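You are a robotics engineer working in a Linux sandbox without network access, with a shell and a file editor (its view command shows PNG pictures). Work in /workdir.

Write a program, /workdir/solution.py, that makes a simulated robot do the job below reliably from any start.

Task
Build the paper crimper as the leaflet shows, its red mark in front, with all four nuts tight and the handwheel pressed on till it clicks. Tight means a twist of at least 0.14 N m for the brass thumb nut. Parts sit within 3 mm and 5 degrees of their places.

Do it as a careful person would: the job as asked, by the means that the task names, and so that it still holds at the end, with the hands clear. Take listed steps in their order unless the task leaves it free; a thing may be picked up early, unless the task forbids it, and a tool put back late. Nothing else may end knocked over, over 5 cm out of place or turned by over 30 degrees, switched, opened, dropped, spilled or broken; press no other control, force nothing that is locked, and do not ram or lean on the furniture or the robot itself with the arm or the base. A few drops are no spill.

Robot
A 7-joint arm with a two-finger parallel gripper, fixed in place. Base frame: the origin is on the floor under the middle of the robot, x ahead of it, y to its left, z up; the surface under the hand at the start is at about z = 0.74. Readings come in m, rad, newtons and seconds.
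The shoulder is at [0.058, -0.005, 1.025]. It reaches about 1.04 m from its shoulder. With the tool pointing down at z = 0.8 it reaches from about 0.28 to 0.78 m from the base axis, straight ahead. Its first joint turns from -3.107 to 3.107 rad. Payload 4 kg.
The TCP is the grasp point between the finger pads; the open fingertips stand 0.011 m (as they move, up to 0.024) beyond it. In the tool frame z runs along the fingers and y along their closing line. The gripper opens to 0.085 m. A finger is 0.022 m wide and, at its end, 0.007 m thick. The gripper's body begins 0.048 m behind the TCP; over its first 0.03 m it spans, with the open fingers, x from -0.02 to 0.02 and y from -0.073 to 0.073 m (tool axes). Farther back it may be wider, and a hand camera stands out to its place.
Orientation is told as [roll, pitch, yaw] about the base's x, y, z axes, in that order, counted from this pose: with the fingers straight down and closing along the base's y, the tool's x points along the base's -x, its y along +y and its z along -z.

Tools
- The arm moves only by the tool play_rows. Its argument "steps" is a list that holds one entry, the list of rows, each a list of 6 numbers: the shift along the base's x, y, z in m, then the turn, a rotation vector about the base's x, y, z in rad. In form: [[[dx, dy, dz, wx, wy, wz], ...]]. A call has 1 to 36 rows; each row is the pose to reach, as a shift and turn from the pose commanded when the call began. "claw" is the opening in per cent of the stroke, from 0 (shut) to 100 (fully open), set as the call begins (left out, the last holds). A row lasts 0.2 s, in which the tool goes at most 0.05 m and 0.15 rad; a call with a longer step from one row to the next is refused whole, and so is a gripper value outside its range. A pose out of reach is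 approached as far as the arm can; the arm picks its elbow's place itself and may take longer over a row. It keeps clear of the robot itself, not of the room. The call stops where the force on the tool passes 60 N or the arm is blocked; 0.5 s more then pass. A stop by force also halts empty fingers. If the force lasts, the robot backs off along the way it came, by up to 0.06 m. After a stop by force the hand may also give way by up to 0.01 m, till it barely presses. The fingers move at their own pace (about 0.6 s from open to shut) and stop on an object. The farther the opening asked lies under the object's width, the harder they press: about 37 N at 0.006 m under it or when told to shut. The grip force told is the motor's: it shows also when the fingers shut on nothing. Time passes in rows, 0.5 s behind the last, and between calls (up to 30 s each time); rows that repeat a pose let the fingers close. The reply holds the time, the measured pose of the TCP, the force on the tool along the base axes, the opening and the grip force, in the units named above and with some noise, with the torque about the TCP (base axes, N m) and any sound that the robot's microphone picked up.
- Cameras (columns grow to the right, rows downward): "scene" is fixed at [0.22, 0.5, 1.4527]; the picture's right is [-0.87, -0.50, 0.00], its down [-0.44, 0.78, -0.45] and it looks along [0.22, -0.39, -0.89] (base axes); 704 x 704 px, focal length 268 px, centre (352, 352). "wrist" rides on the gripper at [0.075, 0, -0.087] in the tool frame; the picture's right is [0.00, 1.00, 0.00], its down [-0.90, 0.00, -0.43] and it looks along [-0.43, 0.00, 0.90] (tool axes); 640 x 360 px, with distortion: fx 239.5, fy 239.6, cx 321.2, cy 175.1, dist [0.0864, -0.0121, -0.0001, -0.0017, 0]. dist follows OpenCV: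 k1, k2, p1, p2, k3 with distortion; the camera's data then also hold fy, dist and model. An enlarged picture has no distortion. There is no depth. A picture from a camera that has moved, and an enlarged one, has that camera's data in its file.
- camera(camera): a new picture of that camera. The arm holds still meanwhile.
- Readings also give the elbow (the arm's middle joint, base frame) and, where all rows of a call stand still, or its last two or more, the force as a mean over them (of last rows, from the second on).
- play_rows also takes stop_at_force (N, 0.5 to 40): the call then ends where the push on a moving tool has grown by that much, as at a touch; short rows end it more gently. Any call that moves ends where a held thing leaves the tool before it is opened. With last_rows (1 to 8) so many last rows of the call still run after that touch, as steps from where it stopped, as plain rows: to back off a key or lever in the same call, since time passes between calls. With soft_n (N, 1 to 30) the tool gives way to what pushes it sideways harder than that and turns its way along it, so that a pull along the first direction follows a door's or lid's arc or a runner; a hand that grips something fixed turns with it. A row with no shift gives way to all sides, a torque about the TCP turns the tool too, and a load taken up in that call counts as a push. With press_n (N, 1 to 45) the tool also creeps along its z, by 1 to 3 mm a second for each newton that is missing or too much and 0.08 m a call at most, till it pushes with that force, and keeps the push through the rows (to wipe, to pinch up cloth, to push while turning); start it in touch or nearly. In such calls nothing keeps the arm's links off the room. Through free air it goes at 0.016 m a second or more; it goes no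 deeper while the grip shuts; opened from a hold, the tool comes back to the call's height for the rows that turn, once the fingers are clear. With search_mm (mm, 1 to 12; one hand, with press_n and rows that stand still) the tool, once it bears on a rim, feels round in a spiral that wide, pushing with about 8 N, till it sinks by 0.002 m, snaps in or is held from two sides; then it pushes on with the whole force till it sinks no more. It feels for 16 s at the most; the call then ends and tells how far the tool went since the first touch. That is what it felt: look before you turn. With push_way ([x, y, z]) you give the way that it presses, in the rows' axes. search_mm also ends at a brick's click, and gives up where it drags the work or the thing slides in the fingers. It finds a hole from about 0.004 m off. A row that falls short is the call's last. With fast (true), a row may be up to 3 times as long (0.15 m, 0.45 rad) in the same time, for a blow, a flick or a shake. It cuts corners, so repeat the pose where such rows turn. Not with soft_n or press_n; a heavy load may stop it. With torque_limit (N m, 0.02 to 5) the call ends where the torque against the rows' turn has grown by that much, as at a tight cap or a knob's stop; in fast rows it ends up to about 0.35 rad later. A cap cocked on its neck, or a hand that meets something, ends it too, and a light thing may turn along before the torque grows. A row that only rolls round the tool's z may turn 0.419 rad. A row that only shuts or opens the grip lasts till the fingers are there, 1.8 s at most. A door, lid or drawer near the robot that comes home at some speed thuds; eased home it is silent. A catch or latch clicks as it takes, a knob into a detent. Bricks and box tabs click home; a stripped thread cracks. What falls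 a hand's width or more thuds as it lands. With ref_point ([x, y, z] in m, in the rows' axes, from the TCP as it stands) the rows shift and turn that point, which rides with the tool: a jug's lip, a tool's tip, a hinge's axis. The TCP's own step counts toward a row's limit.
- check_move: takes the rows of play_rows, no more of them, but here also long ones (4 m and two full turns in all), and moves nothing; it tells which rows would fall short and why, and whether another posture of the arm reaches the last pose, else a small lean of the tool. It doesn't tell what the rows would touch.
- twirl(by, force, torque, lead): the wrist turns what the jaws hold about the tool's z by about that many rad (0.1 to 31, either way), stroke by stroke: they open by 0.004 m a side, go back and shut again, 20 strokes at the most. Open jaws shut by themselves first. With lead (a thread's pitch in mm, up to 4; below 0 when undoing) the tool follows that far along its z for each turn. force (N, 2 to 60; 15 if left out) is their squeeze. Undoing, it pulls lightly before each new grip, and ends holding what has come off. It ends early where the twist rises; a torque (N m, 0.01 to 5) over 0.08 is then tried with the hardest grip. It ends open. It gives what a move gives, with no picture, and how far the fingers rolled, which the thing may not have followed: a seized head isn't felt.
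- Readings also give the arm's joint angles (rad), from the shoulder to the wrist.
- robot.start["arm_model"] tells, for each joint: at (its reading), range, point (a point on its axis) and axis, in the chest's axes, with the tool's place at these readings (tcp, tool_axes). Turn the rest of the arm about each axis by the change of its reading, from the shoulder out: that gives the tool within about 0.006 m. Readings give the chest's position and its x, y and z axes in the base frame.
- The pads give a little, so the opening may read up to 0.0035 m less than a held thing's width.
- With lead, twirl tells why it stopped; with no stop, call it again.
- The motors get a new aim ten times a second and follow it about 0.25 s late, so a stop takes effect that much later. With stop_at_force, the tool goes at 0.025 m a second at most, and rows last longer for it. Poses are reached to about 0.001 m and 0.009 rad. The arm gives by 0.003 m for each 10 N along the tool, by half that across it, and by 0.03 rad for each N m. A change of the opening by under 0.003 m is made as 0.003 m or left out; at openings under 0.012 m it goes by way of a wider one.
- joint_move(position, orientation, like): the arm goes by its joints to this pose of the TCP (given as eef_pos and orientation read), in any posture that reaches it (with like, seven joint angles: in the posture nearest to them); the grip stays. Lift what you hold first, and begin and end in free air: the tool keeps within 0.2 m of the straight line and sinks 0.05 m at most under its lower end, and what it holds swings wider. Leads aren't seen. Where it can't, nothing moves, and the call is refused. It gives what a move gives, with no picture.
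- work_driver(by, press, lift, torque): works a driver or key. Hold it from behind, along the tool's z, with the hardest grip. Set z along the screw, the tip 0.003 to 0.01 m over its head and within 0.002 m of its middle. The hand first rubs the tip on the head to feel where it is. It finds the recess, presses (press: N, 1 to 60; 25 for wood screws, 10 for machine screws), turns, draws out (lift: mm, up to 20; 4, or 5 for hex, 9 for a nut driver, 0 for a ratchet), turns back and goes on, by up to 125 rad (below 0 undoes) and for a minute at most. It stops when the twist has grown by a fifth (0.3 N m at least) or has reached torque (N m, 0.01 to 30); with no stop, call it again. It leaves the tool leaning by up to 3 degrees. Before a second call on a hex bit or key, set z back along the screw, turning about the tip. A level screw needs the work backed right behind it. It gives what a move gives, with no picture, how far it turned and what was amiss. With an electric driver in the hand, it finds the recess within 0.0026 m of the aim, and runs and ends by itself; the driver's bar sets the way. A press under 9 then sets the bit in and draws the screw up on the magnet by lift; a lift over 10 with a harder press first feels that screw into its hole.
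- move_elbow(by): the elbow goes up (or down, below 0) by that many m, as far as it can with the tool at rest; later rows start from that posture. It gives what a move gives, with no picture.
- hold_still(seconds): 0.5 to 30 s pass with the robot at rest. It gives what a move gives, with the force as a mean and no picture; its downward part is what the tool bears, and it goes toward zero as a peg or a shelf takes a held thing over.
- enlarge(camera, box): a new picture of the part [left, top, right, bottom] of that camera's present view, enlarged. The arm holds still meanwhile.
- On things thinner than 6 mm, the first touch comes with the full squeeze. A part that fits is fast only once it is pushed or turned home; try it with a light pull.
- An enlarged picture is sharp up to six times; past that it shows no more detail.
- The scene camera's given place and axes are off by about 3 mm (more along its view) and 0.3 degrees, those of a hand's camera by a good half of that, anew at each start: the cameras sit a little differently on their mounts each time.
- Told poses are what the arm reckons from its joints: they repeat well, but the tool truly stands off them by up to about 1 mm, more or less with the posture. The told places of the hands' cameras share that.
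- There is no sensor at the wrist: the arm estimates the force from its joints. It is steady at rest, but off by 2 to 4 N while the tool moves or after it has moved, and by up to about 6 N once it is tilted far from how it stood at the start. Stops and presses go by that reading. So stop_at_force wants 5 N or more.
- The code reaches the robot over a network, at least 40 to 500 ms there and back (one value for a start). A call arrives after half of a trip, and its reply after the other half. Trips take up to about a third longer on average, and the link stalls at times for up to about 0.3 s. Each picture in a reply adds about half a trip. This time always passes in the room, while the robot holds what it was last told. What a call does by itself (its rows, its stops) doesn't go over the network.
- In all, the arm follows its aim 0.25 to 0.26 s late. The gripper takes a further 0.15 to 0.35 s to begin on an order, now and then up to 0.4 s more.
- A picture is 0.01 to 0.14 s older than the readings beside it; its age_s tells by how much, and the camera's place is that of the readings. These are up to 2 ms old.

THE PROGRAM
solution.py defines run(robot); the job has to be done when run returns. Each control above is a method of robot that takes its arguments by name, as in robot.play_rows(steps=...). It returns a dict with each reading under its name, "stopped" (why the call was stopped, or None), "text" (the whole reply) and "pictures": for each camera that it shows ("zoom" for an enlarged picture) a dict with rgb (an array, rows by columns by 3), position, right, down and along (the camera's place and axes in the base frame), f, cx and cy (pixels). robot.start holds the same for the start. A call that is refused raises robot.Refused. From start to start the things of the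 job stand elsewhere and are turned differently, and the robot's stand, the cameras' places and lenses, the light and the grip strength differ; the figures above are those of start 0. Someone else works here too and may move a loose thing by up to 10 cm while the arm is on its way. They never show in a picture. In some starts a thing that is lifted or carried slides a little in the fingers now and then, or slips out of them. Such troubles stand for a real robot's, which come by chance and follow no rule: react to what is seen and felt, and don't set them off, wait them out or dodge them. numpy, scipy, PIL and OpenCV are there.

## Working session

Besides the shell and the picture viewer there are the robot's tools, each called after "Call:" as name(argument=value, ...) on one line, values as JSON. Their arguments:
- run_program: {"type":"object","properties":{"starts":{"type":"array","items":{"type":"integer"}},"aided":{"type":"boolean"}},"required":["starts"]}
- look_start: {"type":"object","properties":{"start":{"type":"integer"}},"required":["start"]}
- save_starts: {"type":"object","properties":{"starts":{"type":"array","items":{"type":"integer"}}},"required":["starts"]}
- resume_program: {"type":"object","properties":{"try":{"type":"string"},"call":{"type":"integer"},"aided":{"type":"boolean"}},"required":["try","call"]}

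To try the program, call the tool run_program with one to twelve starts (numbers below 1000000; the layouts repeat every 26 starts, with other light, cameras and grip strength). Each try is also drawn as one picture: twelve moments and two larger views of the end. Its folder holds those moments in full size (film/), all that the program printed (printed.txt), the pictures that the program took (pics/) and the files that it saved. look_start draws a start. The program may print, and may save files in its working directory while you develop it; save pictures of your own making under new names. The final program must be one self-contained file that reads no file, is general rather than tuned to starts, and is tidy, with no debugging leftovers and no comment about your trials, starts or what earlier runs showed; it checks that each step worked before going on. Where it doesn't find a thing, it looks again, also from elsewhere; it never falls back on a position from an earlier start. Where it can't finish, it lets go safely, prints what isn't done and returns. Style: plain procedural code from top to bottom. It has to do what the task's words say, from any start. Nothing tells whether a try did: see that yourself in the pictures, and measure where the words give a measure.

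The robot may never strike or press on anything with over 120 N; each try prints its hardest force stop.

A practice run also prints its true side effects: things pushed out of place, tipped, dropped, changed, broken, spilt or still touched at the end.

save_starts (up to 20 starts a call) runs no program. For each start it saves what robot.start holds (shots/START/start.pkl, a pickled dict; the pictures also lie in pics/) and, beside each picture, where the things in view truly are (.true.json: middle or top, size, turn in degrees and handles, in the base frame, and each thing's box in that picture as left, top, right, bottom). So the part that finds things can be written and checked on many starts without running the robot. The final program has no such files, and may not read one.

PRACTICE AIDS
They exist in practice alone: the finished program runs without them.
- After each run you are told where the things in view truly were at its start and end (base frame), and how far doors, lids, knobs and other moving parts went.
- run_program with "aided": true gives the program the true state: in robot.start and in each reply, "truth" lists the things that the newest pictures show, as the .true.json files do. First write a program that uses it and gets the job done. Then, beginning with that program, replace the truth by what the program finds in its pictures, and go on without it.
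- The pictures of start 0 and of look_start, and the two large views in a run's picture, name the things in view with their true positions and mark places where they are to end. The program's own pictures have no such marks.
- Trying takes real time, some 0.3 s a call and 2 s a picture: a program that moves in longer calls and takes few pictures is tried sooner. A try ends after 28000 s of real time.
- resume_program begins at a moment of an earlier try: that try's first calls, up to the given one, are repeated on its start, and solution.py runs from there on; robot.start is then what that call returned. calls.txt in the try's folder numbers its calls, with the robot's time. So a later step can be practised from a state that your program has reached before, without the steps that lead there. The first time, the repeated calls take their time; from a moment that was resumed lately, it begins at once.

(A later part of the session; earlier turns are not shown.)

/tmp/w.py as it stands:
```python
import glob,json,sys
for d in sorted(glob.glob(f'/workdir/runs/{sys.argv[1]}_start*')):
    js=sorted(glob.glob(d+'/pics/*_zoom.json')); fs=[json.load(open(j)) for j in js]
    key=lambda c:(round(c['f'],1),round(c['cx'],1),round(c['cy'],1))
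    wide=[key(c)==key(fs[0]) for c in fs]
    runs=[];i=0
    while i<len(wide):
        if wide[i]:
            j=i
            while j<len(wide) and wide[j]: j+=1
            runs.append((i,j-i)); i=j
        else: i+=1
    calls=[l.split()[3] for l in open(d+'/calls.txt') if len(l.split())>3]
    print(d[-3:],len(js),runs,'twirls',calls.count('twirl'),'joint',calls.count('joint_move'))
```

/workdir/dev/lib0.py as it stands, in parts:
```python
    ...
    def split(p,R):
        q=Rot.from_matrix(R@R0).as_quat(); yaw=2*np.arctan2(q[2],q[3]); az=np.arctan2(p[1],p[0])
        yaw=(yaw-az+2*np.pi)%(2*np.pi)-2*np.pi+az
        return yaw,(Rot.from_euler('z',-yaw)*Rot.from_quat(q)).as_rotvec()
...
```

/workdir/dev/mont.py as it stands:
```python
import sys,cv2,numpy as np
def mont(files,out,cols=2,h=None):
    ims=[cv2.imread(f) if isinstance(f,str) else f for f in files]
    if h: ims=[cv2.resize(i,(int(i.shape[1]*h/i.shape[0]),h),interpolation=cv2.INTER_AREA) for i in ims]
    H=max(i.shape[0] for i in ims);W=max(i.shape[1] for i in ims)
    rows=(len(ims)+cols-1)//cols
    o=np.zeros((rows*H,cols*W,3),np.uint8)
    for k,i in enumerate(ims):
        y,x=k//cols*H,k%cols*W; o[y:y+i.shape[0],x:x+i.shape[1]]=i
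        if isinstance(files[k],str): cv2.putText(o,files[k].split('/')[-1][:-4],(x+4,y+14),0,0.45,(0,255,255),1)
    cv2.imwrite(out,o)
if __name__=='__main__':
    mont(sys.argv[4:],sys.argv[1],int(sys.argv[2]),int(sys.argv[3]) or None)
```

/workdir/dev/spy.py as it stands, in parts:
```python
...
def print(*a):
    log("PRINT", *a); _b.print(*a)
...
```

Call:
run_program(starts=[180,181,182,184,186,189,193,196,200,203,217,222])

```text
start 180: the program ran to its end; ended at 1830 s after 566 calls; force stops 0; side effects: none; picture: runs/030_start180/film.png
truly, at the start (base frame, m): crimper base middle [0.416, 0.466, 0.798], turned -45.0 degrees; bearing block middle [0.214, 0.47, 0.764], turned -9.0 degrees; bearing block middle [0.091, 0.606, 0.764], turned 52.0 degrees; bearing block middle [0.132, 0.725, 0.748], turned 125.0 degrees; bearing block middle [0.209, 0.768, 0.761], turned -24.0 degrees; silver fluted roller middle [0.328, 0.377, 0.765], turned 45.0 degrees; gold fluted roller middle [0.288, 0.327, 0.765], turned 45.0 degrees; feed table middle [0.276, 0.675, 0.768], turned 94.0 degrees; paper guide peg middle [0.474, 0.182, 0.761], turned -75.0 degrees; bearing cap middle [0.493, 0.329, 0.752], turned -68.0 degrees; feed table middle [0.074, 0.518, 0.768], turned -28.0 degrees; paper guide peg middle [0.479, 0.139, 0.761], turned -12.0 degrees; bearing cap middle [0.586, 0.353, 0.752], turned -45.0 degrees; brass thumb nut middle [0.622, 0.317, 0.753], turned -45.0 degrees; brass thumb nut middle [0.657, 0.282, 0.753], turned -45.0 degrees; brass thumb nut middle [0.579, 0.275, 0.753], turned -45.0 degrees
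truly, at the end (base frame, m): crimper base middle [0.416, 0.466, 0.798], turned -45.0 degrees; bearing block middle [0.47, 0.413, 0.778], turned -45.0 degrees; bearing block middle [0.363, 0.519, 0.778], turned -45.0 degrees; bearing block middle [0.47, 0.413, 0.81], turned -45.0 degrees; bearing block middle [0.364, 0.519, 0.81], turned -45.0 degrees; gold fluted roller middle [0.425, 0.458, 0.82], turned 45.0 degrees; feed table middle [0.386, 0.435, 0.782], turned 135.0 degrees; paper guide peg middle [0.416, 0.405, 0.804], turned -103.0 degrees; bearing cap middle [0.47, 0.413, 0.83], turned 135.0 degrees; feed table middle [0.447, 0.497, 0.782], turned -45.0 degrees; paper guide peg middle [0.356, 0.464, 0.804], turned 12.0 degrees; bearing cap middle [0.363, 0.52, 0.83], turned 135.0 degrees; brass thumb nut middle [0.346, 0.502, 0.839], turned -50.0 degrees; brass thumb nut middle [0.38, 0.536, 0.839], turned -65.0 degrees; brass thumb nut middle [0.453, 0.396, 0.839], turned -47.0 degrees; brass thumb nut middle [0.486, 0.43, 0.839], turned -49.0 degrees
The paper crimper is built.

start 181: the program ran to its end; ended at 1668 s after 498 calls; force stops 0; side effects: none; picture: runs/030_start181/film.png
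truly, at the start (base frame, m): crimper base middle [0.464, 0.349, 0.798], turned -44.0 degrees; bearing block middle [0.41, 0.5, 0.764], turned -106.0 degrees; bearing block middle [0.136, 0.502, 0.764], turned 0.0 degrees; bearing block middle [0.344, 0.574, 0.764], turned -38.0 degrees; bearing block middle [0.241, 0.58, 0.764], turned 146.0 degrees; silver fluted roller middle [0.378, 0.258, 0.765], turned 46.0 degrees; gold fluted roller middle [0.338, 0.207, 0.765], turned 46.0 degrees; feed table middle [0.297, 0.454, 0.768], turned 115.0 degrees; paper guide peg middle [0.542, 0.259, 0.761], turned -58.0 degrees; bearing cap middle [0.641, 0.282, 0.752], turned 87.0 degrees; feed table middle [0.232, 0.398, 0.768], turned -46.0 degrees; paper guide peg middle [0.534, 0.179, 0.761], turned -141.0 degrees; bearing cap middle [0.509, 0.05, 0.752], turned -29.0 degrees; brass thumb nut middle [0.672, 0.205, 0.753], turned -44.0 degrees; brass thumb nut middle [0.709, 0.171, 0.753], turned -44.0 degrees; brass thumb nut middle [0.631, 0.162, 0.753], turned -44.0 degrees
truly, at the end (base frame, m): crimper base middle [0.464, 0.348, 0.798], turned -44.0 degrees; bearing block middle [0.519, 0.296, 0.81], turned -43.0 degrees; bearing block middle [0.41, 0.4, 0.778], turned -43.0 degrees; bearing block middle [0.519, 0.296, 0.778], turned -43.0 degrees; bearing block middle [0.41, 0.4, 0.81], turned 136.0 degrees; silver fluted roller middle [0.465, 0.348, 0.788], turned 46.0 degrees; gold fluted roller middle [0.472, 0.34, 0.82], turned 46.0 degrees; feed table middle [0.434, 0.316, 0.782], turned -44.0 degrees; paper guide peg middle [0.403, 0.344, 0.804], turned -68.0 degrees; bearing cap middle [0.41, 0.4, 0.83], turned 136.0 degrees; feed table middle [0.495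, 0.38, 0.782], turned 136.0 degrees; paper guide peg middle [0.464, 0.286, 0.804], turned -100.0 degrees; bearing cap middle [0.519, 0.296, 0.83], turned -44.0 degrees; brass thumb nut middle [0.535, 0.314, 0.839], turned -56.0 degrees; brass thumb nut middle [0.502, 0.279, 0.839], turned -60.0 degrees; brass thumb nut middle [0.427, 0.417, 0.839], turned -52.0 degrees
The paper crimper is built.

start 182: the program ran to its end; ended at 2105 s after 669 calls; force stops 0; side effects: none; picture: runs/030_start182/film.png
truly, at the start (base frame, m): crimper base middle [0.51, 0.336, 0.798], turned 145.0 degrees; bearing block middle [0.146, 0.441, 0.764], turned -162.0 degrees; bearing block middle [0.283, 0.604, 0.764], turned -102.0 degrees; bearing block middle [0.339, 0.53, 0.764], turned -45.0 degrees; bearing block middle [0.226, 0.533, 0.764], turned 138.0 degrees; silver fluted roller middle [0.399, 0.236, 0.765], turned 45.0 degrees; gold fluted roller middle [0.358, 0.186, 0.765], turned 45.0 degrees; feed table middle [0.289, 0.438, 0.768], turned -45.0 degrees; paper guide peg middle [0.494, 0.121, 0.761], turned 48.0 degrees; bearing cap middle [0.561, 0.179, 0.752], turned -65.0 degrees; feed table middle [0.231, 0.333, 0.768], turned 63.0 degrees; paper guide peg middle [0.545, 0.052, 0.761], turned -92.0 degrees; bearing cap middle [0.8, 0.149, 0.751], turned 134.0 degrees; brass thumb nut middle [0.692, 0.176, 0.753], turned -45.0 degrees; brass thumb nut middle [0.728, 0.141, 0.753], turned -45.0 degrees; brass thumb nut middle [0.634, 0.131, 0.753], turned -5.0 degrees
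truly, at the end (base frame, m): crimper base middle [0.51, 0.335, 0.798], turned 145.0 degrees; bearing block middle [0.571, 0.292, 0.778], turned 145.0 degrees; bearing block middle [0.448, 0.378, 0.81], turned 145.0 degrees; bearing block middle [0.448, 0.377, 0.778], turned -35.0 degrees; bearing block middle [0.571, 0.292, 0.81], turned 145.0 degrees; silver fluted roller middle [0.509, 0.335, 0.788], turned 55.0 degrees; gold fluted roller middle [0.501, 0.342, 0.82], turned -125.0 degrees; feed table middle [0.535, 0.371, 0.782], turned 145.0 degrees; paper guide peg middle [0.5, 0.395, 0.804], turned 19.0 degrees; bearing cap middle [0.448, 0.377, 0.83], turned -35.0 degrees; feed table middle [0.485, 0.299, 0.782], turned -35.0 degrees; paper guide peg middle [0.57, 0.347, 0.804], turned -32.0 degrees; bearing cap middle [0.571, 0.292, 0.83], turned 145.0 degrees; brass thumb nut middle [0.434, 0.358, 0.839], turned -12.0 degrees; brass thumb nut middle [0.558, 0.273, 0.839], turned -128.0 degrees; brass thumb nut middle [0.585, 0.312, 0.839], turned -100.0 degrees
The paper crimper is built.

start 184: the program ran to its end; ended at 1708 s after 552 calls; force stops 0; side effects: none; picture: runs/030_start184/film.png
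truly, at the start (base frame, m): crimper base middle [0.378, 0.505, 0.798], turned -44.0 degrees; bearing block middle [0.19, 0.499, 0.764], turned 136.0 degrees; bearing block middle [0.179, 0.607, 0.764], turned 1.0 degrees; bearing block middle [0.264, 0.752, 0.762], turned -50.0 degrees; bearing block middle [0.099, 0.708, 0.764], turned 67.0 degrees; silver fluted roller middle [0.292, 0.414, 0.765], turned 46.0 degrees; gold fluted roller middle [0.253, 0.363, 0.765], turned 46.0 degrees; feed table middle [0.178, 0.792, 0.768], turned -17.0 degrees; paper guide peg middle [0.388, 0.294, 0.761], turned -27.0 degrees; bearing cap middle [0.691, 0.329, 0.752], turned -73.0 degrees; feed table middle [0.119, 0.551, 0.768], turned -44.0 degrees; paper guide peg middle [0.392, 0.205, 0.761], turned -116.0 degrees; bearing cap middle [0.433, 0.355, 0.752], turned -175.0 degrees; brass thumb nut middle [0.587, 0.362, 0.753], turned -44.0 degrees; brass thumb nut middle [0.623, 0.327, 0.753], turned -44.0 degrees; brass thumb nut middle [0.546, 0.318, 0.753], turned -44.0 degrees
truly, at the end (base frame, m): crimper base middle [0.378, 0.505, 0.798], turned -44.0 degrees; bearing block middle [0.323, 0.556, 0.81], turned 136.0 degrees; bearing block middle [0.324, 0.556, 0.778], turned -44.0 degrees; bearing block middle [0.432, 0.452, 0.81], turned 136.0 degrees; bearing block middle [0.432, 0.452, 0.778], turned -44.0 degrees; silver fluted roller middle [0.377, 0.504, 0.788], turned 46.0 degrees; gold fluted roller middle [0.385, 0.496, 0.82], turned 46.0 degrees; feed table middle [0.408, 0.536, 0.782], turned -44.0 degrees; paper guide peg middle [0.377, 0.443, 0.804], turned -41.0 degrees; bearing cap middle [0.323, 0.556, 0.83], turned -44.0 degrees; feed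 table middle [0.347, 0.472, 0.782], turned -44.0 degrees; paper guide peg middle [0.317, 0.501, 0.804], turned -94.0 degrees; bearing cap middle [0.432, 0.452, 0.83], turned 136.0 degrees; brass thumb nut middle [0.307, 0.539, 0.839], turned -53.0 degrees; brass thumb nut middle [0.34, 0.574, 0.839], turned -51.0 degrees; brass thumb nut middle [0.449, 0.47, 0.839], turned -71.0 degrees
The paper crimper is built.

start 186: the program ran to its end; ended at 1720 s after 550 calls; force stops 0; side effects: none; picture: runs/030_start186/film.png
truly, at the start (base frame, m): crimper base middle [0.452, 0.431, 0.798], turned -45.0 degrees; bearing block middle [0.261, 0.59, 0.764], turned -77.0 degrees; bearing block middle [0.194, 0.4, 0.764], turned 94.0 degrees; bearing block middle [0.206, 0.71, 0.748], turned 12.0 degrees; bearing block middle [0.165, 0.545, 0.764], turned 62.0 degrees; silver fluted roller middle [0.363, 0.342, 0.765], turned 45.0 degrees; gold fluted roller middle [0.323, 0.292, 0.765], turned 45.0 degrees; feed table middle [0.329, 0.661, 0.768], turned 112.0 degrees; paper guide peg middle [0.733, 0.369, 0.747], turned -41.0 degrees; bearing cap middle [0.526, 0.307, 0.752], turned 100.0 degrees; feed table middle [0.129, 0.497, 0.768], turned 136.0 degrees; paper guide peg middle [0.725, 0.262, 0.761], turned -137.0 degrees; bearing cap middle [0.479, 0.123, 0.752], turned -171.0 degrees; brass thumb nut middle [0.657, 0.282, 0.753], turned -45.0 degrees; brass thumb nut middle [0.692, 0.247, 0.753], turned -45.0 degrees; brass thumb nut middle [0.614, 0.24, 0.753], turned -45.0 degrees
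truly, at the end (base frame, m): crimper base middle [0.452, 0.431, 0.798], turned -45.0 degrees; bearing block middle [0.398, 0.484, 0.778], turned -45.0 degrees; bearing block middle [0.505, 0.377, 0.778], turned 135.0 degrees; bearing block middle [0.505, 0.377, 0.81], turned -45.0 degrees; bearing block middle [0.399, 0.484, 0.81], turned -45.0 degrees; silver fluted roller middle [0.452, 0.431, 0.788], turned 45.0 degrees; gold fluted roller middle [0.459, 0.422, 0.82], turned 45.0 degrees; feed table middle [0.42, 0.399, 0.782], turned 135.0 degrees; paper guide peg middle [0.391, 0.429, 0.804], turned 76.0 degrees; bearing cap middle [0.398, 0.484, 0.83], turned -45.0 degrees; feed table middle [0.482, 0.462, 0.782], turned 135.0 degrees; paper guide peg middle [0.449, 0.37, 0.804], turned 134.0 degrees; bearing cap middle [0.504, 0.377, 0.83], turned 135.0 degrees; brass thumb nut middle [0.488, 0.361, 0.839], turned -72.0 degrees; brass thumb nut middle [0.522, 0.395, 0.839], turned -62.0 degrees; brass thumb nut middle [0.415, 0.501, 0.839], turned -64.0 degrees
The paper crimper is built.

start 189: the program ran to its end; ended at 1678 s after 515 calls; force stops 0; side effects: none; picture: runs/030_start189/film.png
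truly, at the start (base frame, m): crimper base middle [0.452, 0.431, 0.798], turned -45.0 degrees; bearing block middle [0.417, 0.602, 0.763], turned 81.0 degrees; bearing block middle [0.331, 0.56, 0.764], turned -101.0 degrees; bearing block middle [0.291, 0.704, 0.764], turned 110.0 degrees; bearing block middle [0.185, 0.622, 0.764], turned -1.0 degrees; silver fluted roller middle [0.363, 0.342, 0.765], turned 45.0 degrees; gold fluted roller middle [0.323, 0.292, 0.765], turned 45.0 degrees; feed table middle [0.254, 0.544, 0.768], turned -45.0 degrees; paper guide peg middle [0.532, 0.299, 0.761], turned -39.0 degrees; bearing cap middle [0.769, 0.241, 0.748], turned -48.0 degrees; feed table middle [0.158, 0.528, 0.768], turned -51.0 degrees; paper guide peg middle [0.627, 0.301, 0.761], turned 127.0 degrees; bearing cap middle [0.477, 0.097, 0.75], turned 81.0 degrees; brass thumb nut middle [0.657, 0.282, 0.753], turned -45.0 degrees; brass thumb nut middle [0.692, 0.247, 0.753], turned -45.0 degrees; brass thumb nut middle [0.626, 0.252, 0.753], turned 42.0 degrees
truly, at the end (base frame, m): crimper base middle [0.452, 0.43, 0.798], turned -45.0 degrees; bearing block middle [0.505, 0.378, 0.778], turned -45.0 degrees; bearing block middle [0.398, 0.483, 0.81], turned -45.0 degrees; bearing block middle [0.398, 0.484, 0.778], turned 135.0 degrees; bearing block middle [0.504, 0.377, 0.81], turned -45.0 degrees; silver fluted roller middle [0.452, 0.43, 0.788], turned 45.0 degrees; gold fluted roller middle [0.459, 0.422, 0.82], turned 45.0 degrees; feed table middle [0.482, 0.462, 0.782], turned -45.0 degrees; paper guide peg middle [0.39, 0.429, 0.804], turned -34.0 degrees; bearing cap middle [0.505, 0.377, 0.83], turned 135.0 degrees; feed table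 middle [0.42, 0.4, 0.782], turned -45.0 degrees; paper guide peg middle [0.45, 0.37, 0.804], turned 60.0 degrees; bearing cap middle [0.398, 0.484, 0.83], turned 135.0 degrees; brass thumb nut middle [0.522, 0.394, 0.839], turned -50.0 degrees; brass thumb nut middle [0.416, 0.501, 0.839], turned -67.0 degrees; brass thumb nut middle [0.488, 0.36, 0.839], turned 35.0 degrees
The paper crimper is built.

start 193: the program ran to its end; ended at 1882 s after 528 calls; force stops 0; side effects: none; picture: runs/030_start193/film.png
truly, at the start (base frame, m): crimper base middle [0.487, 0.466, 0.798], turned -45.0 degrees; bearing block middle [0.303, 0.786, 0.756], turned 73.0 degrees; bearing block middle [0.345, 0.628, 0.764], turned 135.0 degrees; bearing block middle [0.346, 0.525, 0.764], turned 114.0 degrees; bearing block middle [0.295, 0.68, 0.764], turned -180.0 degrees; silver fluted roller middle [0.399, 0.377, 0.765], turned 45.0 degrees; gold fluted roller middle [0.358, 0.327, 0.765], turned 45.0 degrees; feed table middle [0.239, 0.621, 0.768], turned 138.0 degrees; paper guide peg middle [0.692, 0.4, 0.753], turned -17.0 degrees; bearing cap middle [0.78, 0.285, 0.752], turned -43.0 degrees; feed table middle [0.159, 0.538, 0.768], turned 72.0 degrees; paper guide peg middle [0.566, 0.122, 0.761], turned -94.0 degrees; bearing cap middle [0.515, 0.295, 0.752], turned 131.0 degrees; brass thumb nut middle [0.692, 0.343, 0.753], turned -6.0 degrees; brass thumb nut middle [0.728, 0.282, 0.753], turned -45.0 degrees; brass thumb nut middle [0.65, 0.275, 0.753], turned -45.0 degrees
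truly, at the end (base frame, m): crimper base middle [0.487, 0.466, 0.798], turned -45.0 degrees; bearing block middle [0.434, 0.52, 0.778], turned 135.0 degrees; bearing block middle [0.435, 0.52, 0.81], turned 135.0 degrees; bearing block middle [0.541, 0.413, 0.81], turned 135.0 degrees; bearing block middle [0.54, 0.414, 0.778], turned 135.0 degrees; silver fluted roller middle [0.488, 0.466, 0.788], turned 45.0 degrees; gold fluted roller middle [0.496, 0.459, 0.82], turned 45.0 degrees; feed table middle [0.519, 0.498, 0.782], turned 135.0 degrees; paper guide peg middle [0.427, 0.466, 0.804], turned 17.0 degrees; bearing cap middle [0.54, 0.414, 0.83], turned -45.0 degrees; feed table middle [0.456, 0.436, 0.782], turned 135.0 degrees; paper guide peg middle [0.486, 0.406, 0.804], turned -64.0 degrees; bearing cap middle [0.435, 0.52, 0.83], turned 135.0 degrees; brass thumb nut middle [0.451, 0.536, 0.839], turned -11.0 degrees; brass thumb nut middle [0.417, 0.502, 0.839], turned -59.0 degrees; brass thumb nut middle [0.523, 0.396, 0.839], turned -60.0 degrees
The paper crimper is built.

start 196: the program ran to its end; ended at 1940 s after 568 calls; force stops 0; side effects: none; picture: runs/030_start196/film.png
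truly, at the start (base frame, m): crimper base middle [0.487, 0.466, 0.798], turned -45.0 degrees; bearing block middle [0.156, 0.605, 0.764], turned 31.0 degrees; bearing block middle [0.283, 0.717, 0.764], turned 168.0 degrees; bearing block middle [0.225, 0.394, 0.748], turned 58.0 degrees; bearing block middle [0.223, 0.661, 0.764], turned 104.0 degrees; silver fluted roller middle [0.399, 0.377, 0.765], turned 45.0 degrees; gold fluted roller middle [0.358, 0.327, 0.765], turned 45.0 degrees; feed table middle [0.343, 0.593, 0.768], turned 63.0 degrees; paper guide peg middle [0.457, 0.202, 0.761], turned 101.0 degrees; bearing cap middle [0.592, 0.122, 0.752], turned -77.0 degrees; feed table middle [0.195, 0.477, 0.768], turned -134.0 degrees; paper guide peg middle [0.48, 0.284, 0.761], turned -155.0 degrees; bearing cap middle [0.669, 0.39, 0.752], turned -92.0 degrees; brass thumb nut middle [0.692, 0.317, 0.753], turned -45.0 degrees; brass thumb nut middle [0.728, 0.282, 0.753], turned -45.0 degrees; brass thumb nut middle [0.65, 0.275, 0.753], turned -45.0 degrees
truly, at the end (base frame, m): crimper base middle [0.487, 0.466, 0.798], turned -45.0 degrees; bearing block middle [0.434, 0.519, 0.778], turned -45.0 degrees; bearing block middle [0.433, 0.519, 0.81], turned 135.0 degrees; bearing block middle [0.54, 0.413, 0.778], turned 135.0 degrees; bearing block middle [0.54, 0.413, 0.81], turned 135.0 degrees; silver fluted roller middle [0.487, 0.466, 0.788], turned 45.0 degrees; gold fluted roller middle [0.494, 0.458, 0.82], turned 45.0 degrees; feed table middle [0.518, 0.498, 0.782], turned 135.0 degrees; paper guide peg middle [0.425, 0.464, 0.804], turned 112.0 degrees; bearing cap middle [0.433, 0.519, 0.83], turned -45.0 degrees; feed table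 middle [0.455, 0.435, 0.782], turned -45.0 degrees; paper guide peg middle [0.485, 0.405, 0.804], turned -152.0 degrees; bearing cap middle [0.54, 0.413, 0.83], turned 135.0 degrees; brass thumb nut middle [0.523, 0.396, 0.839], turned -52.0 degrees; brass thumb nut middle [0.557, 0.43, 0.839], turned -36.0 degrees; brass thumb nut middle [0.451, 0.536, 0.839], turned -62.0 degrees
The paper crimper is built.

start 200: the program ran to its end; ended at 2152 s after 652 calls; force stops 0; side effects: none; picture: runs/030_start200/film.png
truly, at the start (base frame, m): crimper base middle [0.523, 0.431, 0.798], turned -45.0 degrees; bearing block middle [0.342, 0.446, 0.764], turned 48.0 degrees; bearing block middle [0.245, 0.374, 0.748], turned -122.0 degrees; bearing block middle [0.346, 0.746, 0.763], turned 164.0 degrees; bearing block middle [0.371, 0.655, 0.764], turned -76.0 degrees; silver fluted roller middle [0.434, 0.342, 0.765], turned 45.0 degrees; gold fluted roller middle [0.394, 0.292, 0.765], turned 45.0 degrees; feed table middle [0.364, 0.523, 0.768], turned 130.0 degrees; paper guide peg middle [0.295, 0.407, 0.761], turned -160.0 degrees; bearing cap middle [0.657, 0.353, 0.752], turned -45.0 degrees; feed table middle [0.194, 0.512, 0.768], turned -98.0 degrees; paper guide peg middle [0.528, 0.276, 0.761], turned 62.0 degrees; bearing cap middle [0.583, 0.306, 0.752], turned -55.0 degrees; brass thumb nut middle [0.728, 0.282, 0.753], turned -45.0 degrees; brass thumb nut middle [0.763, 0.247, 0.753], turned -45.0 degrees; brass thumb nut middle [0.685, 0.24, 0.753], turned -45.0 degrees
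truly, at the end (base frame, m): crimper base middle [0.522, 0.43, 0.798], turned -45.0 degrees; bearing block middle [0.575, 0.378, 0.81], turned -45.0 degrees; bearing block middle [0.469, 0.484, 0.81], turned 135.0 degrees; bearing block middle [0.47, 0.483, 0.778], turned 135.0 degrees; bearing block middle [0.575, 0.377, 0.778], turned -45.0 degrees; silver fluted roller middle [0.522, 0.431, 0.788], turned 45.0 degrees; gold fluted roller middle [0.531, 0.423, 0.82], turned 45.0 degrees; feed table middle [0.553, 0.461, 0.782], turned -45.0 degrees; paper guide peg middle [0.461, 0.428, 0.804], turned -150.0 degrees; bearing cap middle [0.469, 0.483, 0.83], turned 135.0 degrees; feed table middle [0.491, 0.399, 0.782], turned 135.0 degrees; paper guide peg middle [0.52, 0.369, 0.804], turned -31.0 degrees; bearing cap middle [0.576, 0.377, 0.83], turned -45.0 degrees; brass thumb nut middle [0.452, 0.466, 0.839], turned -59.0 degrees; brass thumb nut middle [0.486, 0.5, 0.839], turned -50.0 degrees; brass thumb nut middle [0.592, 0.394, 0.839], turned -42.0 degrees
The paper crimper is built.

start 203: the program ran to its end; ended at 2028 s after 674 calls; force stops 0; side effects: none; picture: runs/030_start203/film.png
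truly, at the start (base frame, m): crimper base middle [0.373, 0.457, 0.798], turned 141.0 degrees; bearing block middle [0.144, 0.459, 0.764], turned -92.0 degrees; bearing block middle [0.164, 0.759, 0.764], turned 121.0 degrees; bearing block middle [0.201, 0.587, 0.764], turned 31.0 degrees; bearing block middle [0.059, 0.486, 0.764], turned -131.0 degrees; silver fluted roller middle [0.257, 0.377, 0.765], turned 45.0 degrees; gold fluted roller middle [0.217, 0.327, 0.765], turned 45.0 degrees; feed table middle [0.085, 0.672, 0.768], turned -5.0 degrees; paper guide peg middle [0.472, 0.264, 0.761], turned 56.0 degrees; bearing cap middle [0.62, 0.342, 0.748], turned -138.0 degrees; feed table middle [0.11, 0.553, 0.768], turned -132.0 degrees; paper guide peg middle [0.364, 0.265, 0.761], turned -64.0 degrees; bearing cap middle [0.515, 0.353, 0.752], turned -45.0 degrees; brass thumb nut middle [0.551, 0.317, 0.753], turned -45.0 degrees; brass thumb nut middle [0.586, 0.282, 0.753], turned -45.0 degrees; brass thumb nut middle [0.508, 0.275, 0.753], turned -45.0 degrees
truly, at the end (base frame, m): crimper base middle [0.372, 0.457, 0.798], turned 141.0 degrees; bearing block middle [0.314, 0.504, 0.81], turned -39.0 degrees; bearing block middle [0.43, 0.409, 0.778], turned 141.0 degrees; bearing block middle [0.314, 0.504, 0.778], turned -40.0 degrees; bearing block middle [0.43, 0.409, 0.81], turned 141.0 degrees; silver fluted roller middle [0.372, 0.457, 0.788], turned -130.0 degrees; gold fluted roller middle [0.363, 0.463, 0.82], turned -129.0 degrees; feed table middle [0.399, 0.491, 0.782], turned -39.0 degrees; paper guide peg middle [0.366, 0.517, 0.804], turned 88.0 degrees; bearing cap middle [0.314, 0.504, 0.83], turned 140.0 degrees; feed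 table middle [0.344, 0.422, 0.782], turned -39.0 degrees; paper guide peg middle [0.432, 0.463, 0.804], turned -5.0 degrees; bearing cap middle [0.43, 0.409, 0.83], turned -39.0 degrees; brass thumb nut middle [0.415, 0.391, 0.839], turned 171.0 degrees; brass thumb nut middle [0.445, 0.428, 0.839], turned -174.0 degrees; brass thumb nut middle [0.299, 0.486, 0.839], turned -108.0 degrees
The paper crimper is built.

start 217: the program ran to its end; ended at 1757 s after 574 calls; force stops 0; side effects: none; picture: runs/030_start217/film.png
truly, at the start (base frame, m): crimper base middle [0.487, 0.395, 0.798], turned -45.0 degrees; bearing block middle [0.324, 0.485, 0.764], turned 156.0 degrees; bearing block middle [0.374, 0.565, 0.764], turned -45.0 degrees; bearing block middle [0.26, 0.514, 0.764], turned 103.0 degrees; bearing block middle [0.278, 0.697, 0.762], turned 29.0 degrees; silver fluted roller middle [0.399, 0.307, 0.765], turned 45.0 degrees; gold fluted roller middle [0.358, 0.257, 0.765], turned 45.0 degrees; feed table middle [0.177, 0.576, 0.768], turned 80.0 degrees; paper guide peg middle [0.528, 0.09, 0.761], turned -19.0 degrees; bearing cap middle [0.58, 0.267, 0.752], turned -126.0 degrees; feed table middle [0.17, 0.419, 0.768], turned 153.0 degrees; paper guide peg middle [0.476, 0.125, 0.761], turned 101.0 degrees; bearing cap middle [0.718, 0.279, 0.752], turned 60.0 degrees; brass thumb nut middle [0.692, 0.247, 0.753], turned -45.0 degrees; brass thumb nut middle [0.728, 0.211, 0.753], turned -45.0 degrees; brass thumb nut middle [0.65, 0.204, 0.753], turned -45.0 degrees
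truly, at the end (base frame, m): crimper base middle [0.487, 0.395, 0.798], turned -45.0 degrees; bearing block middle [0.541, 0.342, 0.81], turned 135.0 degrees; bearing block middle [0.435, 0.448, 0.81], turned -45.0 degrees; bearing block middle [0.541, 0.342, 0.778], turned 135.0 degrees; bearing block middle [0.435, 0.448, 0.778], turned -45.0 degrees; silver fluted roller middle [0.488, 0.395, 0.788], turned 45.0 degrees; gold fluted roller middle [0.496, 0.387, 0.82], turned 45.0 degrees; feed table middle [0.456, 0.363, 0.782], turned -45.0 degrees; paper guide peg middle [0.427, 0.393, 0.804], turned -15.0 degrees; bearing cap middle [0.435, 0.448, 0.83], turned -45.0 degrees; feed table middle [0.519, 0.426, 0.782], turned -45.0 degrees; paper guide peg middle [0.486, 0.334, 0.804], turned 77.0 degrees; bearing cap middle [0.54, 0.341, 0.83], turned -45.0 degrees; brass thumb nut middle [0.557, 0.359, 0.839], turned -25.0 degrees; brass thumb nut middle [0.451, 0.465, 0.839], turned -63.0 degrees; brass thumb nut middle [0.417, 0.431, 0.839], turned -58.0 degrees
The paper crimper is built.

start 222: the program ran to its end; ended at 1805 s after 574 calls; force stops 0; side effects: none; picture: runs/030_start222/film.png
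truly, at the start (base frame, m): crimper base middle [0.487, 0.466, 0.798], turned -45.0 degrees; bearing block middle [0.156, 0.605, 0.764], turned 31.0 degrees; bearing block middle [0.283, 0.717, 0.764], turned 168.0 degrees; bearing block middle [0.225, 0.394, 0.748], turned 58.0 degrees; bearing block middle [0.223, 0.661, 0.764], turned 104.0 degrees; silver fluted roller middle [0.399, 0.377, 0.765], turned 45.0 degrees; gold fluted roller middle [0.358, 0.327, 0.765], turned 45.0 degrees; feed table middle [0.343, 0.593, 0.768], turned 63.0 degrees; paper guide peg middle [0.457, 0.202, 0.761], turned 101.0 degrees; bearing cap middle [0.592, 0.122, 0.752], turned -77.0 degrees; feed table middle [0.195, 0.477, 0.768], turned -134.0 degrees; paper guide peg middle [0.48, 0.284, 0.761], turned -155.0 degrees; bearing cap middle [0.669, 0.39, 0.752], turned -92.0 degrees; brass thumb nut middle [0.692, 0.317, 0.753], turned -45.0 degrees; brass thumb nut middle [0.728, 0.282, 0.753], turned -45.0 degrees; brass thumb nut middle [0.65, 0.275, 0.753], turned -45.0 degrees
truly, at the end (base frame, m): crimper base middle [0.487, 0.466, 0.798], turned -45.0 degrees; bearing block middle [0.433, 0.52, 0.778], turned -45.0 degrees; bearing block middle [0.434, 0.52, 0.81], turned 135.0 degrees; bearing block middle [0.54, 0.414, 0.778], turned 135.0 degrees; bearing block middle [0.54, 0.414, 0.81], turned 135.0 degrees; silver fluted roller middle [0.487, 0.467, 0.788], turned 45.0 degrees; gold fluted roller middle [0.495, 0.459, 0.82], turned 45.0 degrees; feed table middle [0.518, 0.498, 0.782], turned 135.0 degrees; paper guide peg middle [0.485, 0.406, 0.804], turned 105.0 degrees; bearing cap middle [0.433, 0.52, 0.83], turned -45.0 degrees; feed table middle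 [0.455, 0.436, 0.782], turned -45.0 degrees; paper guide peg middle [0.425, 0.466, 0.804], turned -148.0 degrees; bearing cap middle [0.54, 0.413, 0.83], turned 135.0 degrees; brass thumb nut middle [0.451, 0.536, 0.839], turned -18.0 degrees; brass thumb nut middle [0.417, 0.503, 0.839], turned -61.0 degrees; brass thumb nut middle [0.523, 0.396, 0.839], turned -31.0 degrees
The paper crimper is built.
```

```bash
cd /workdir; md5sum solution.py; ls runs | grep '^030' ; python3 /tmp/w.py 030; echo; cat /tmp/m3.py; echo; cat /tmp/m2.py
```

```text
65660a1c93b5f640cbf178c84c95f0cf  solution.py
030_start180
030_start181
030_start182
030_start184
030_start186
030_start189
030_start193
030_start196
030_start200
030_start203
030_start217
030_start222
180 134 [(0, 3), (4, 6), (45, 2), (53, 6)] twirls 20 joint 0
181 111 [(0, 3), (4, 6)] twirls 20 joint 0
182 178 [(0, 3), (4, 6), (45, 2), (53, 6), (77, 2), (85, 6), (99, 2), (107, 6), (127, 2), (135, 6)] twirls 20 joint 0
184 130 [(0, 3), (4, 6), (81, 2), (89, 6)] twirls 20 joint 0
186 121 [(0, 3), (4, 6)] twirls 20 joint 0
189 121 [(0, 3), (4, 12), (69, 2)] twirls 20 joint 0
193 126 [(0, 3), (4, 6), (34, 2), (42, 6)] twirls 20 joint 0
196 134 [(0, 3), (4, 6), (86, 2), (94, 6)] twirls 20 joint 0
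200 164 [(0, 3), (4, 6), (37, 2), (45, 6), (59, 2), (67, 6), (116, 2), (124, 6)] twirls 20 joint 1
203 169 [(0, 3), (4, 6), (62, 2), (70, 6), (81, 2), (89, 6), (103, 2), (111, 6)] twirls 20 joint 0
217 143 [(0, 3), (4, 6), (56, 2), (64, 6), (89, 2), (97, 6)] twirls 20 joint 0
222 133 [(0, 3), (4, 6), (34, 2), (42, 6)] twirls 20 joint 0

import sys,glob,cv2; sys.path.insert(0,'/workdir/dev')
from mont import mont
run=sys.argv[1]; fs=[]
for a in sys.argv[2:]:
    s,n=a.split(':'); n=int(n); ps=sorted(glob.glob(f'/workdir/runs/{run}_start{s}/pics/*_zoom.png'))
    for k in (n-4,n-3,n-2,n-1,n,n+7):
        im=cv2.imread(ps[k]); cv2.putText(im,f'{s} #{k} {ps[k][-12:-9]}',(6,30),0,1,(0,255,255),2); fs.append(im)
mont(fs,'/tmp/a.png',6,150)

import sys,glob,cv2; sys.path.insert(0,'/workdir/dev')
from mont import mont
run=sys.argv[1]; fs=[]
for d in sorted(glob.glob(f'/workdir/runs/{run}_start*')):
    s=d.split('start')[-1]; ps=sorted(glob.glob(d+'/pics/*_zoom.png'))
    for k in map(int,sys.argv[2].split(',')):
        im=cv2.imread(ps[k]); cv2.putText(im,f'{s} {k}',(6,30),0,1,(0,255,255),2); fs.append(im)
mont(fs,'/tmp/a.png',int(sys.argv[3]),int(sys.argv[4]))
```

```bash
cd /workdir; python3 - <<'E'
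import glob
from PIL import Image, ImageDraw
fs=sorted(glob.glob('runs/030_start*/film.png'))
print(fs)
ims=[]
for f in fs:
    im=Image.open(f).convert('RGB')
    c=im.crop((640,620,1280,980))
    ImageDraw.Draw(c).text((5,5),f.split('/')[1],fill=(255,255,0))
    ims.append(c)
for k in range(2):
    M=Image.new('RGB',(1280,1080))
    for i,c in enumerate(ims[6*k:6*k+6]):
        M.paste(c,((i%2)*640,(i//2)*360))
    M.save(f'/tmp/end030_{k}.png')
E
for d in runs/030_start*; do echo == $d; cat $d/printed.txt; done
```

```text
['runs/030_start180/film.png', 'runs/030_start181/film.png', 'runs/030_start182/film.png', 'runs/030_start184/film.png', 'runs/030_start186/film.png', 'runs/030_start189/film.png', 'runs/030_start193/film.png', 'runs/030_start196/film.png', 'runs/030_start200/film.png', 'runs/030_start203/film.png', 'runs/030_start217/film.png', 'runs/030_start222/film.png']
== runs/030_start180
The paper crimper is built.
== runs/030_start181
The paper crimper is built.
== runs/030_start182
The paper crimper is built.
== runs/030_start184
The paper crimper is built.
== runs/030_start186
The paper crimper is built.
== runs/030_start189
The paper crimper is built.
== runs/030_start193
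The paper crimper is built.
== runs/030_start196
The paper crimper is built.
== runs/030_start200
The paper crimper is built.
== runs/030_start203
The paper crimper is built.
== runs/030_start217
The paper crimper is built.
== runs/030_start222
The paper crimper is built.
```

View /tmp/end030_0.png

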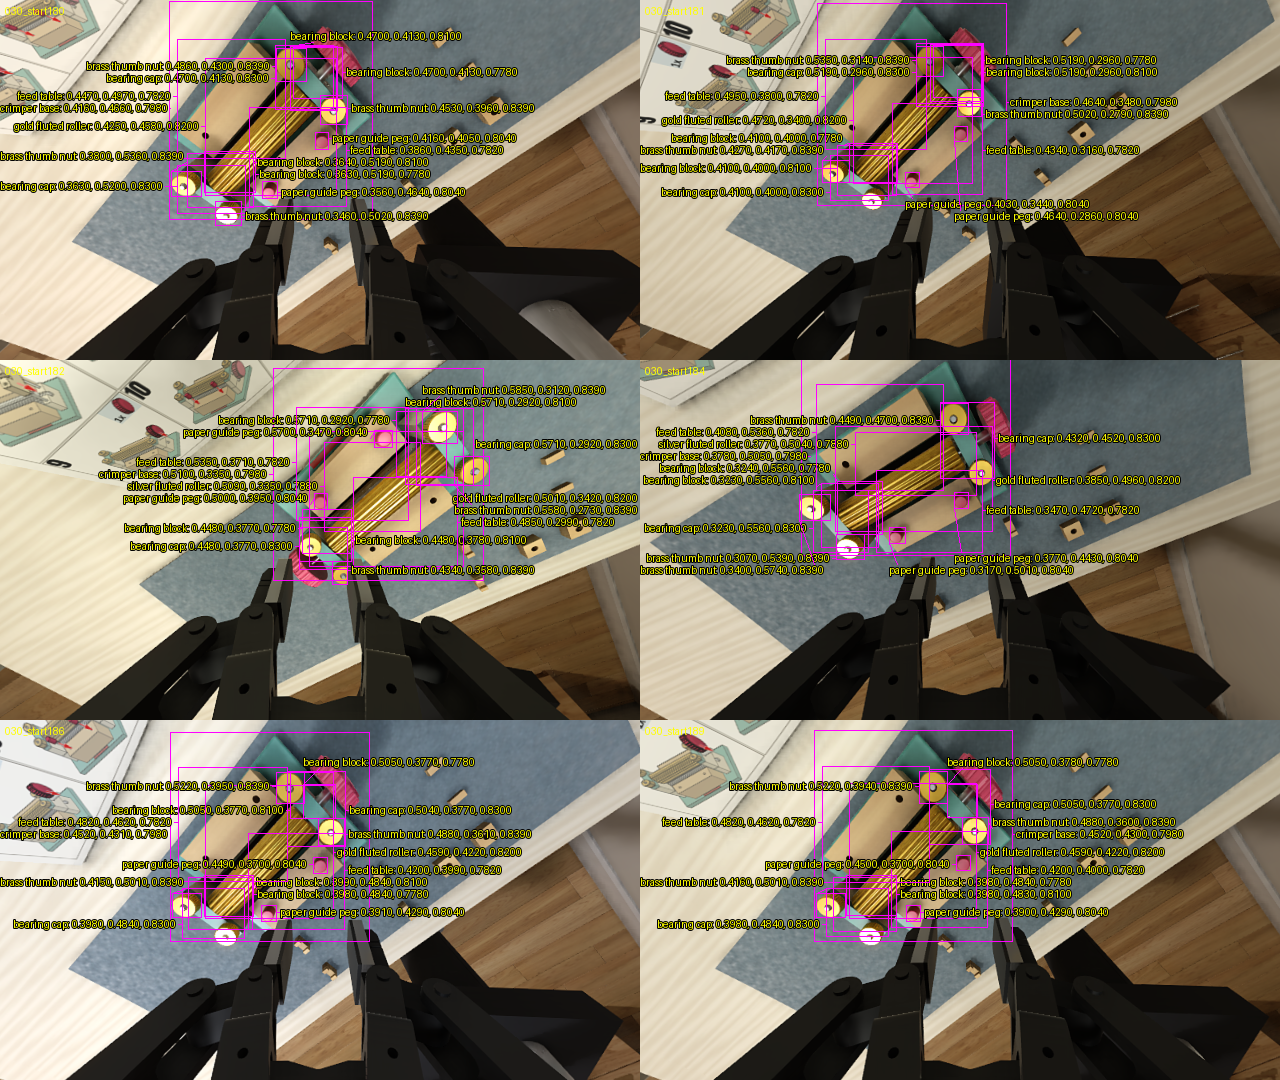

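View /tmp/end030_1.png

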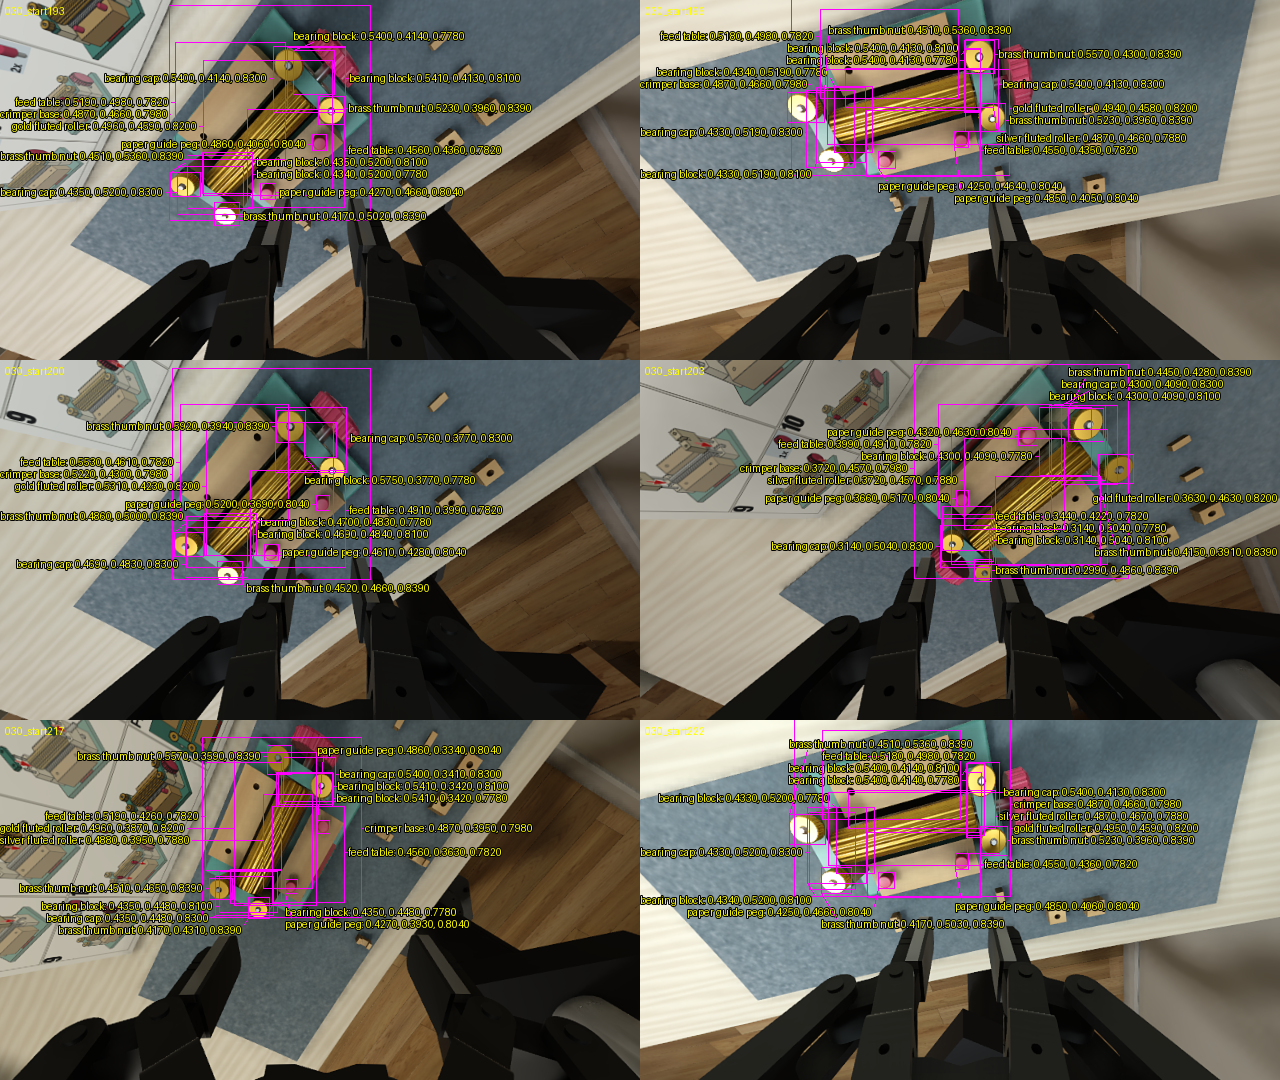

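```bash
cd /workdir; python3 /tmp/m2.py 030 -15,-5 6 200; cp /tmp/a.png /tmp/wheel030.png; python3 /tmp/m3.py 030 180:45 182:45 182:77 182:99 182:127 184:81 193:34 196:86; cp /tmp/a.png /tmp/retry030_a.png; python3 /tmp/m3.py 030 200:37 200:59 200:116 203:62 203:81 203:103 217:56 217:89 222:34 189:69; cp /tmp/a.png /tmp/retry030_b.png
```

```text
(no output)
```

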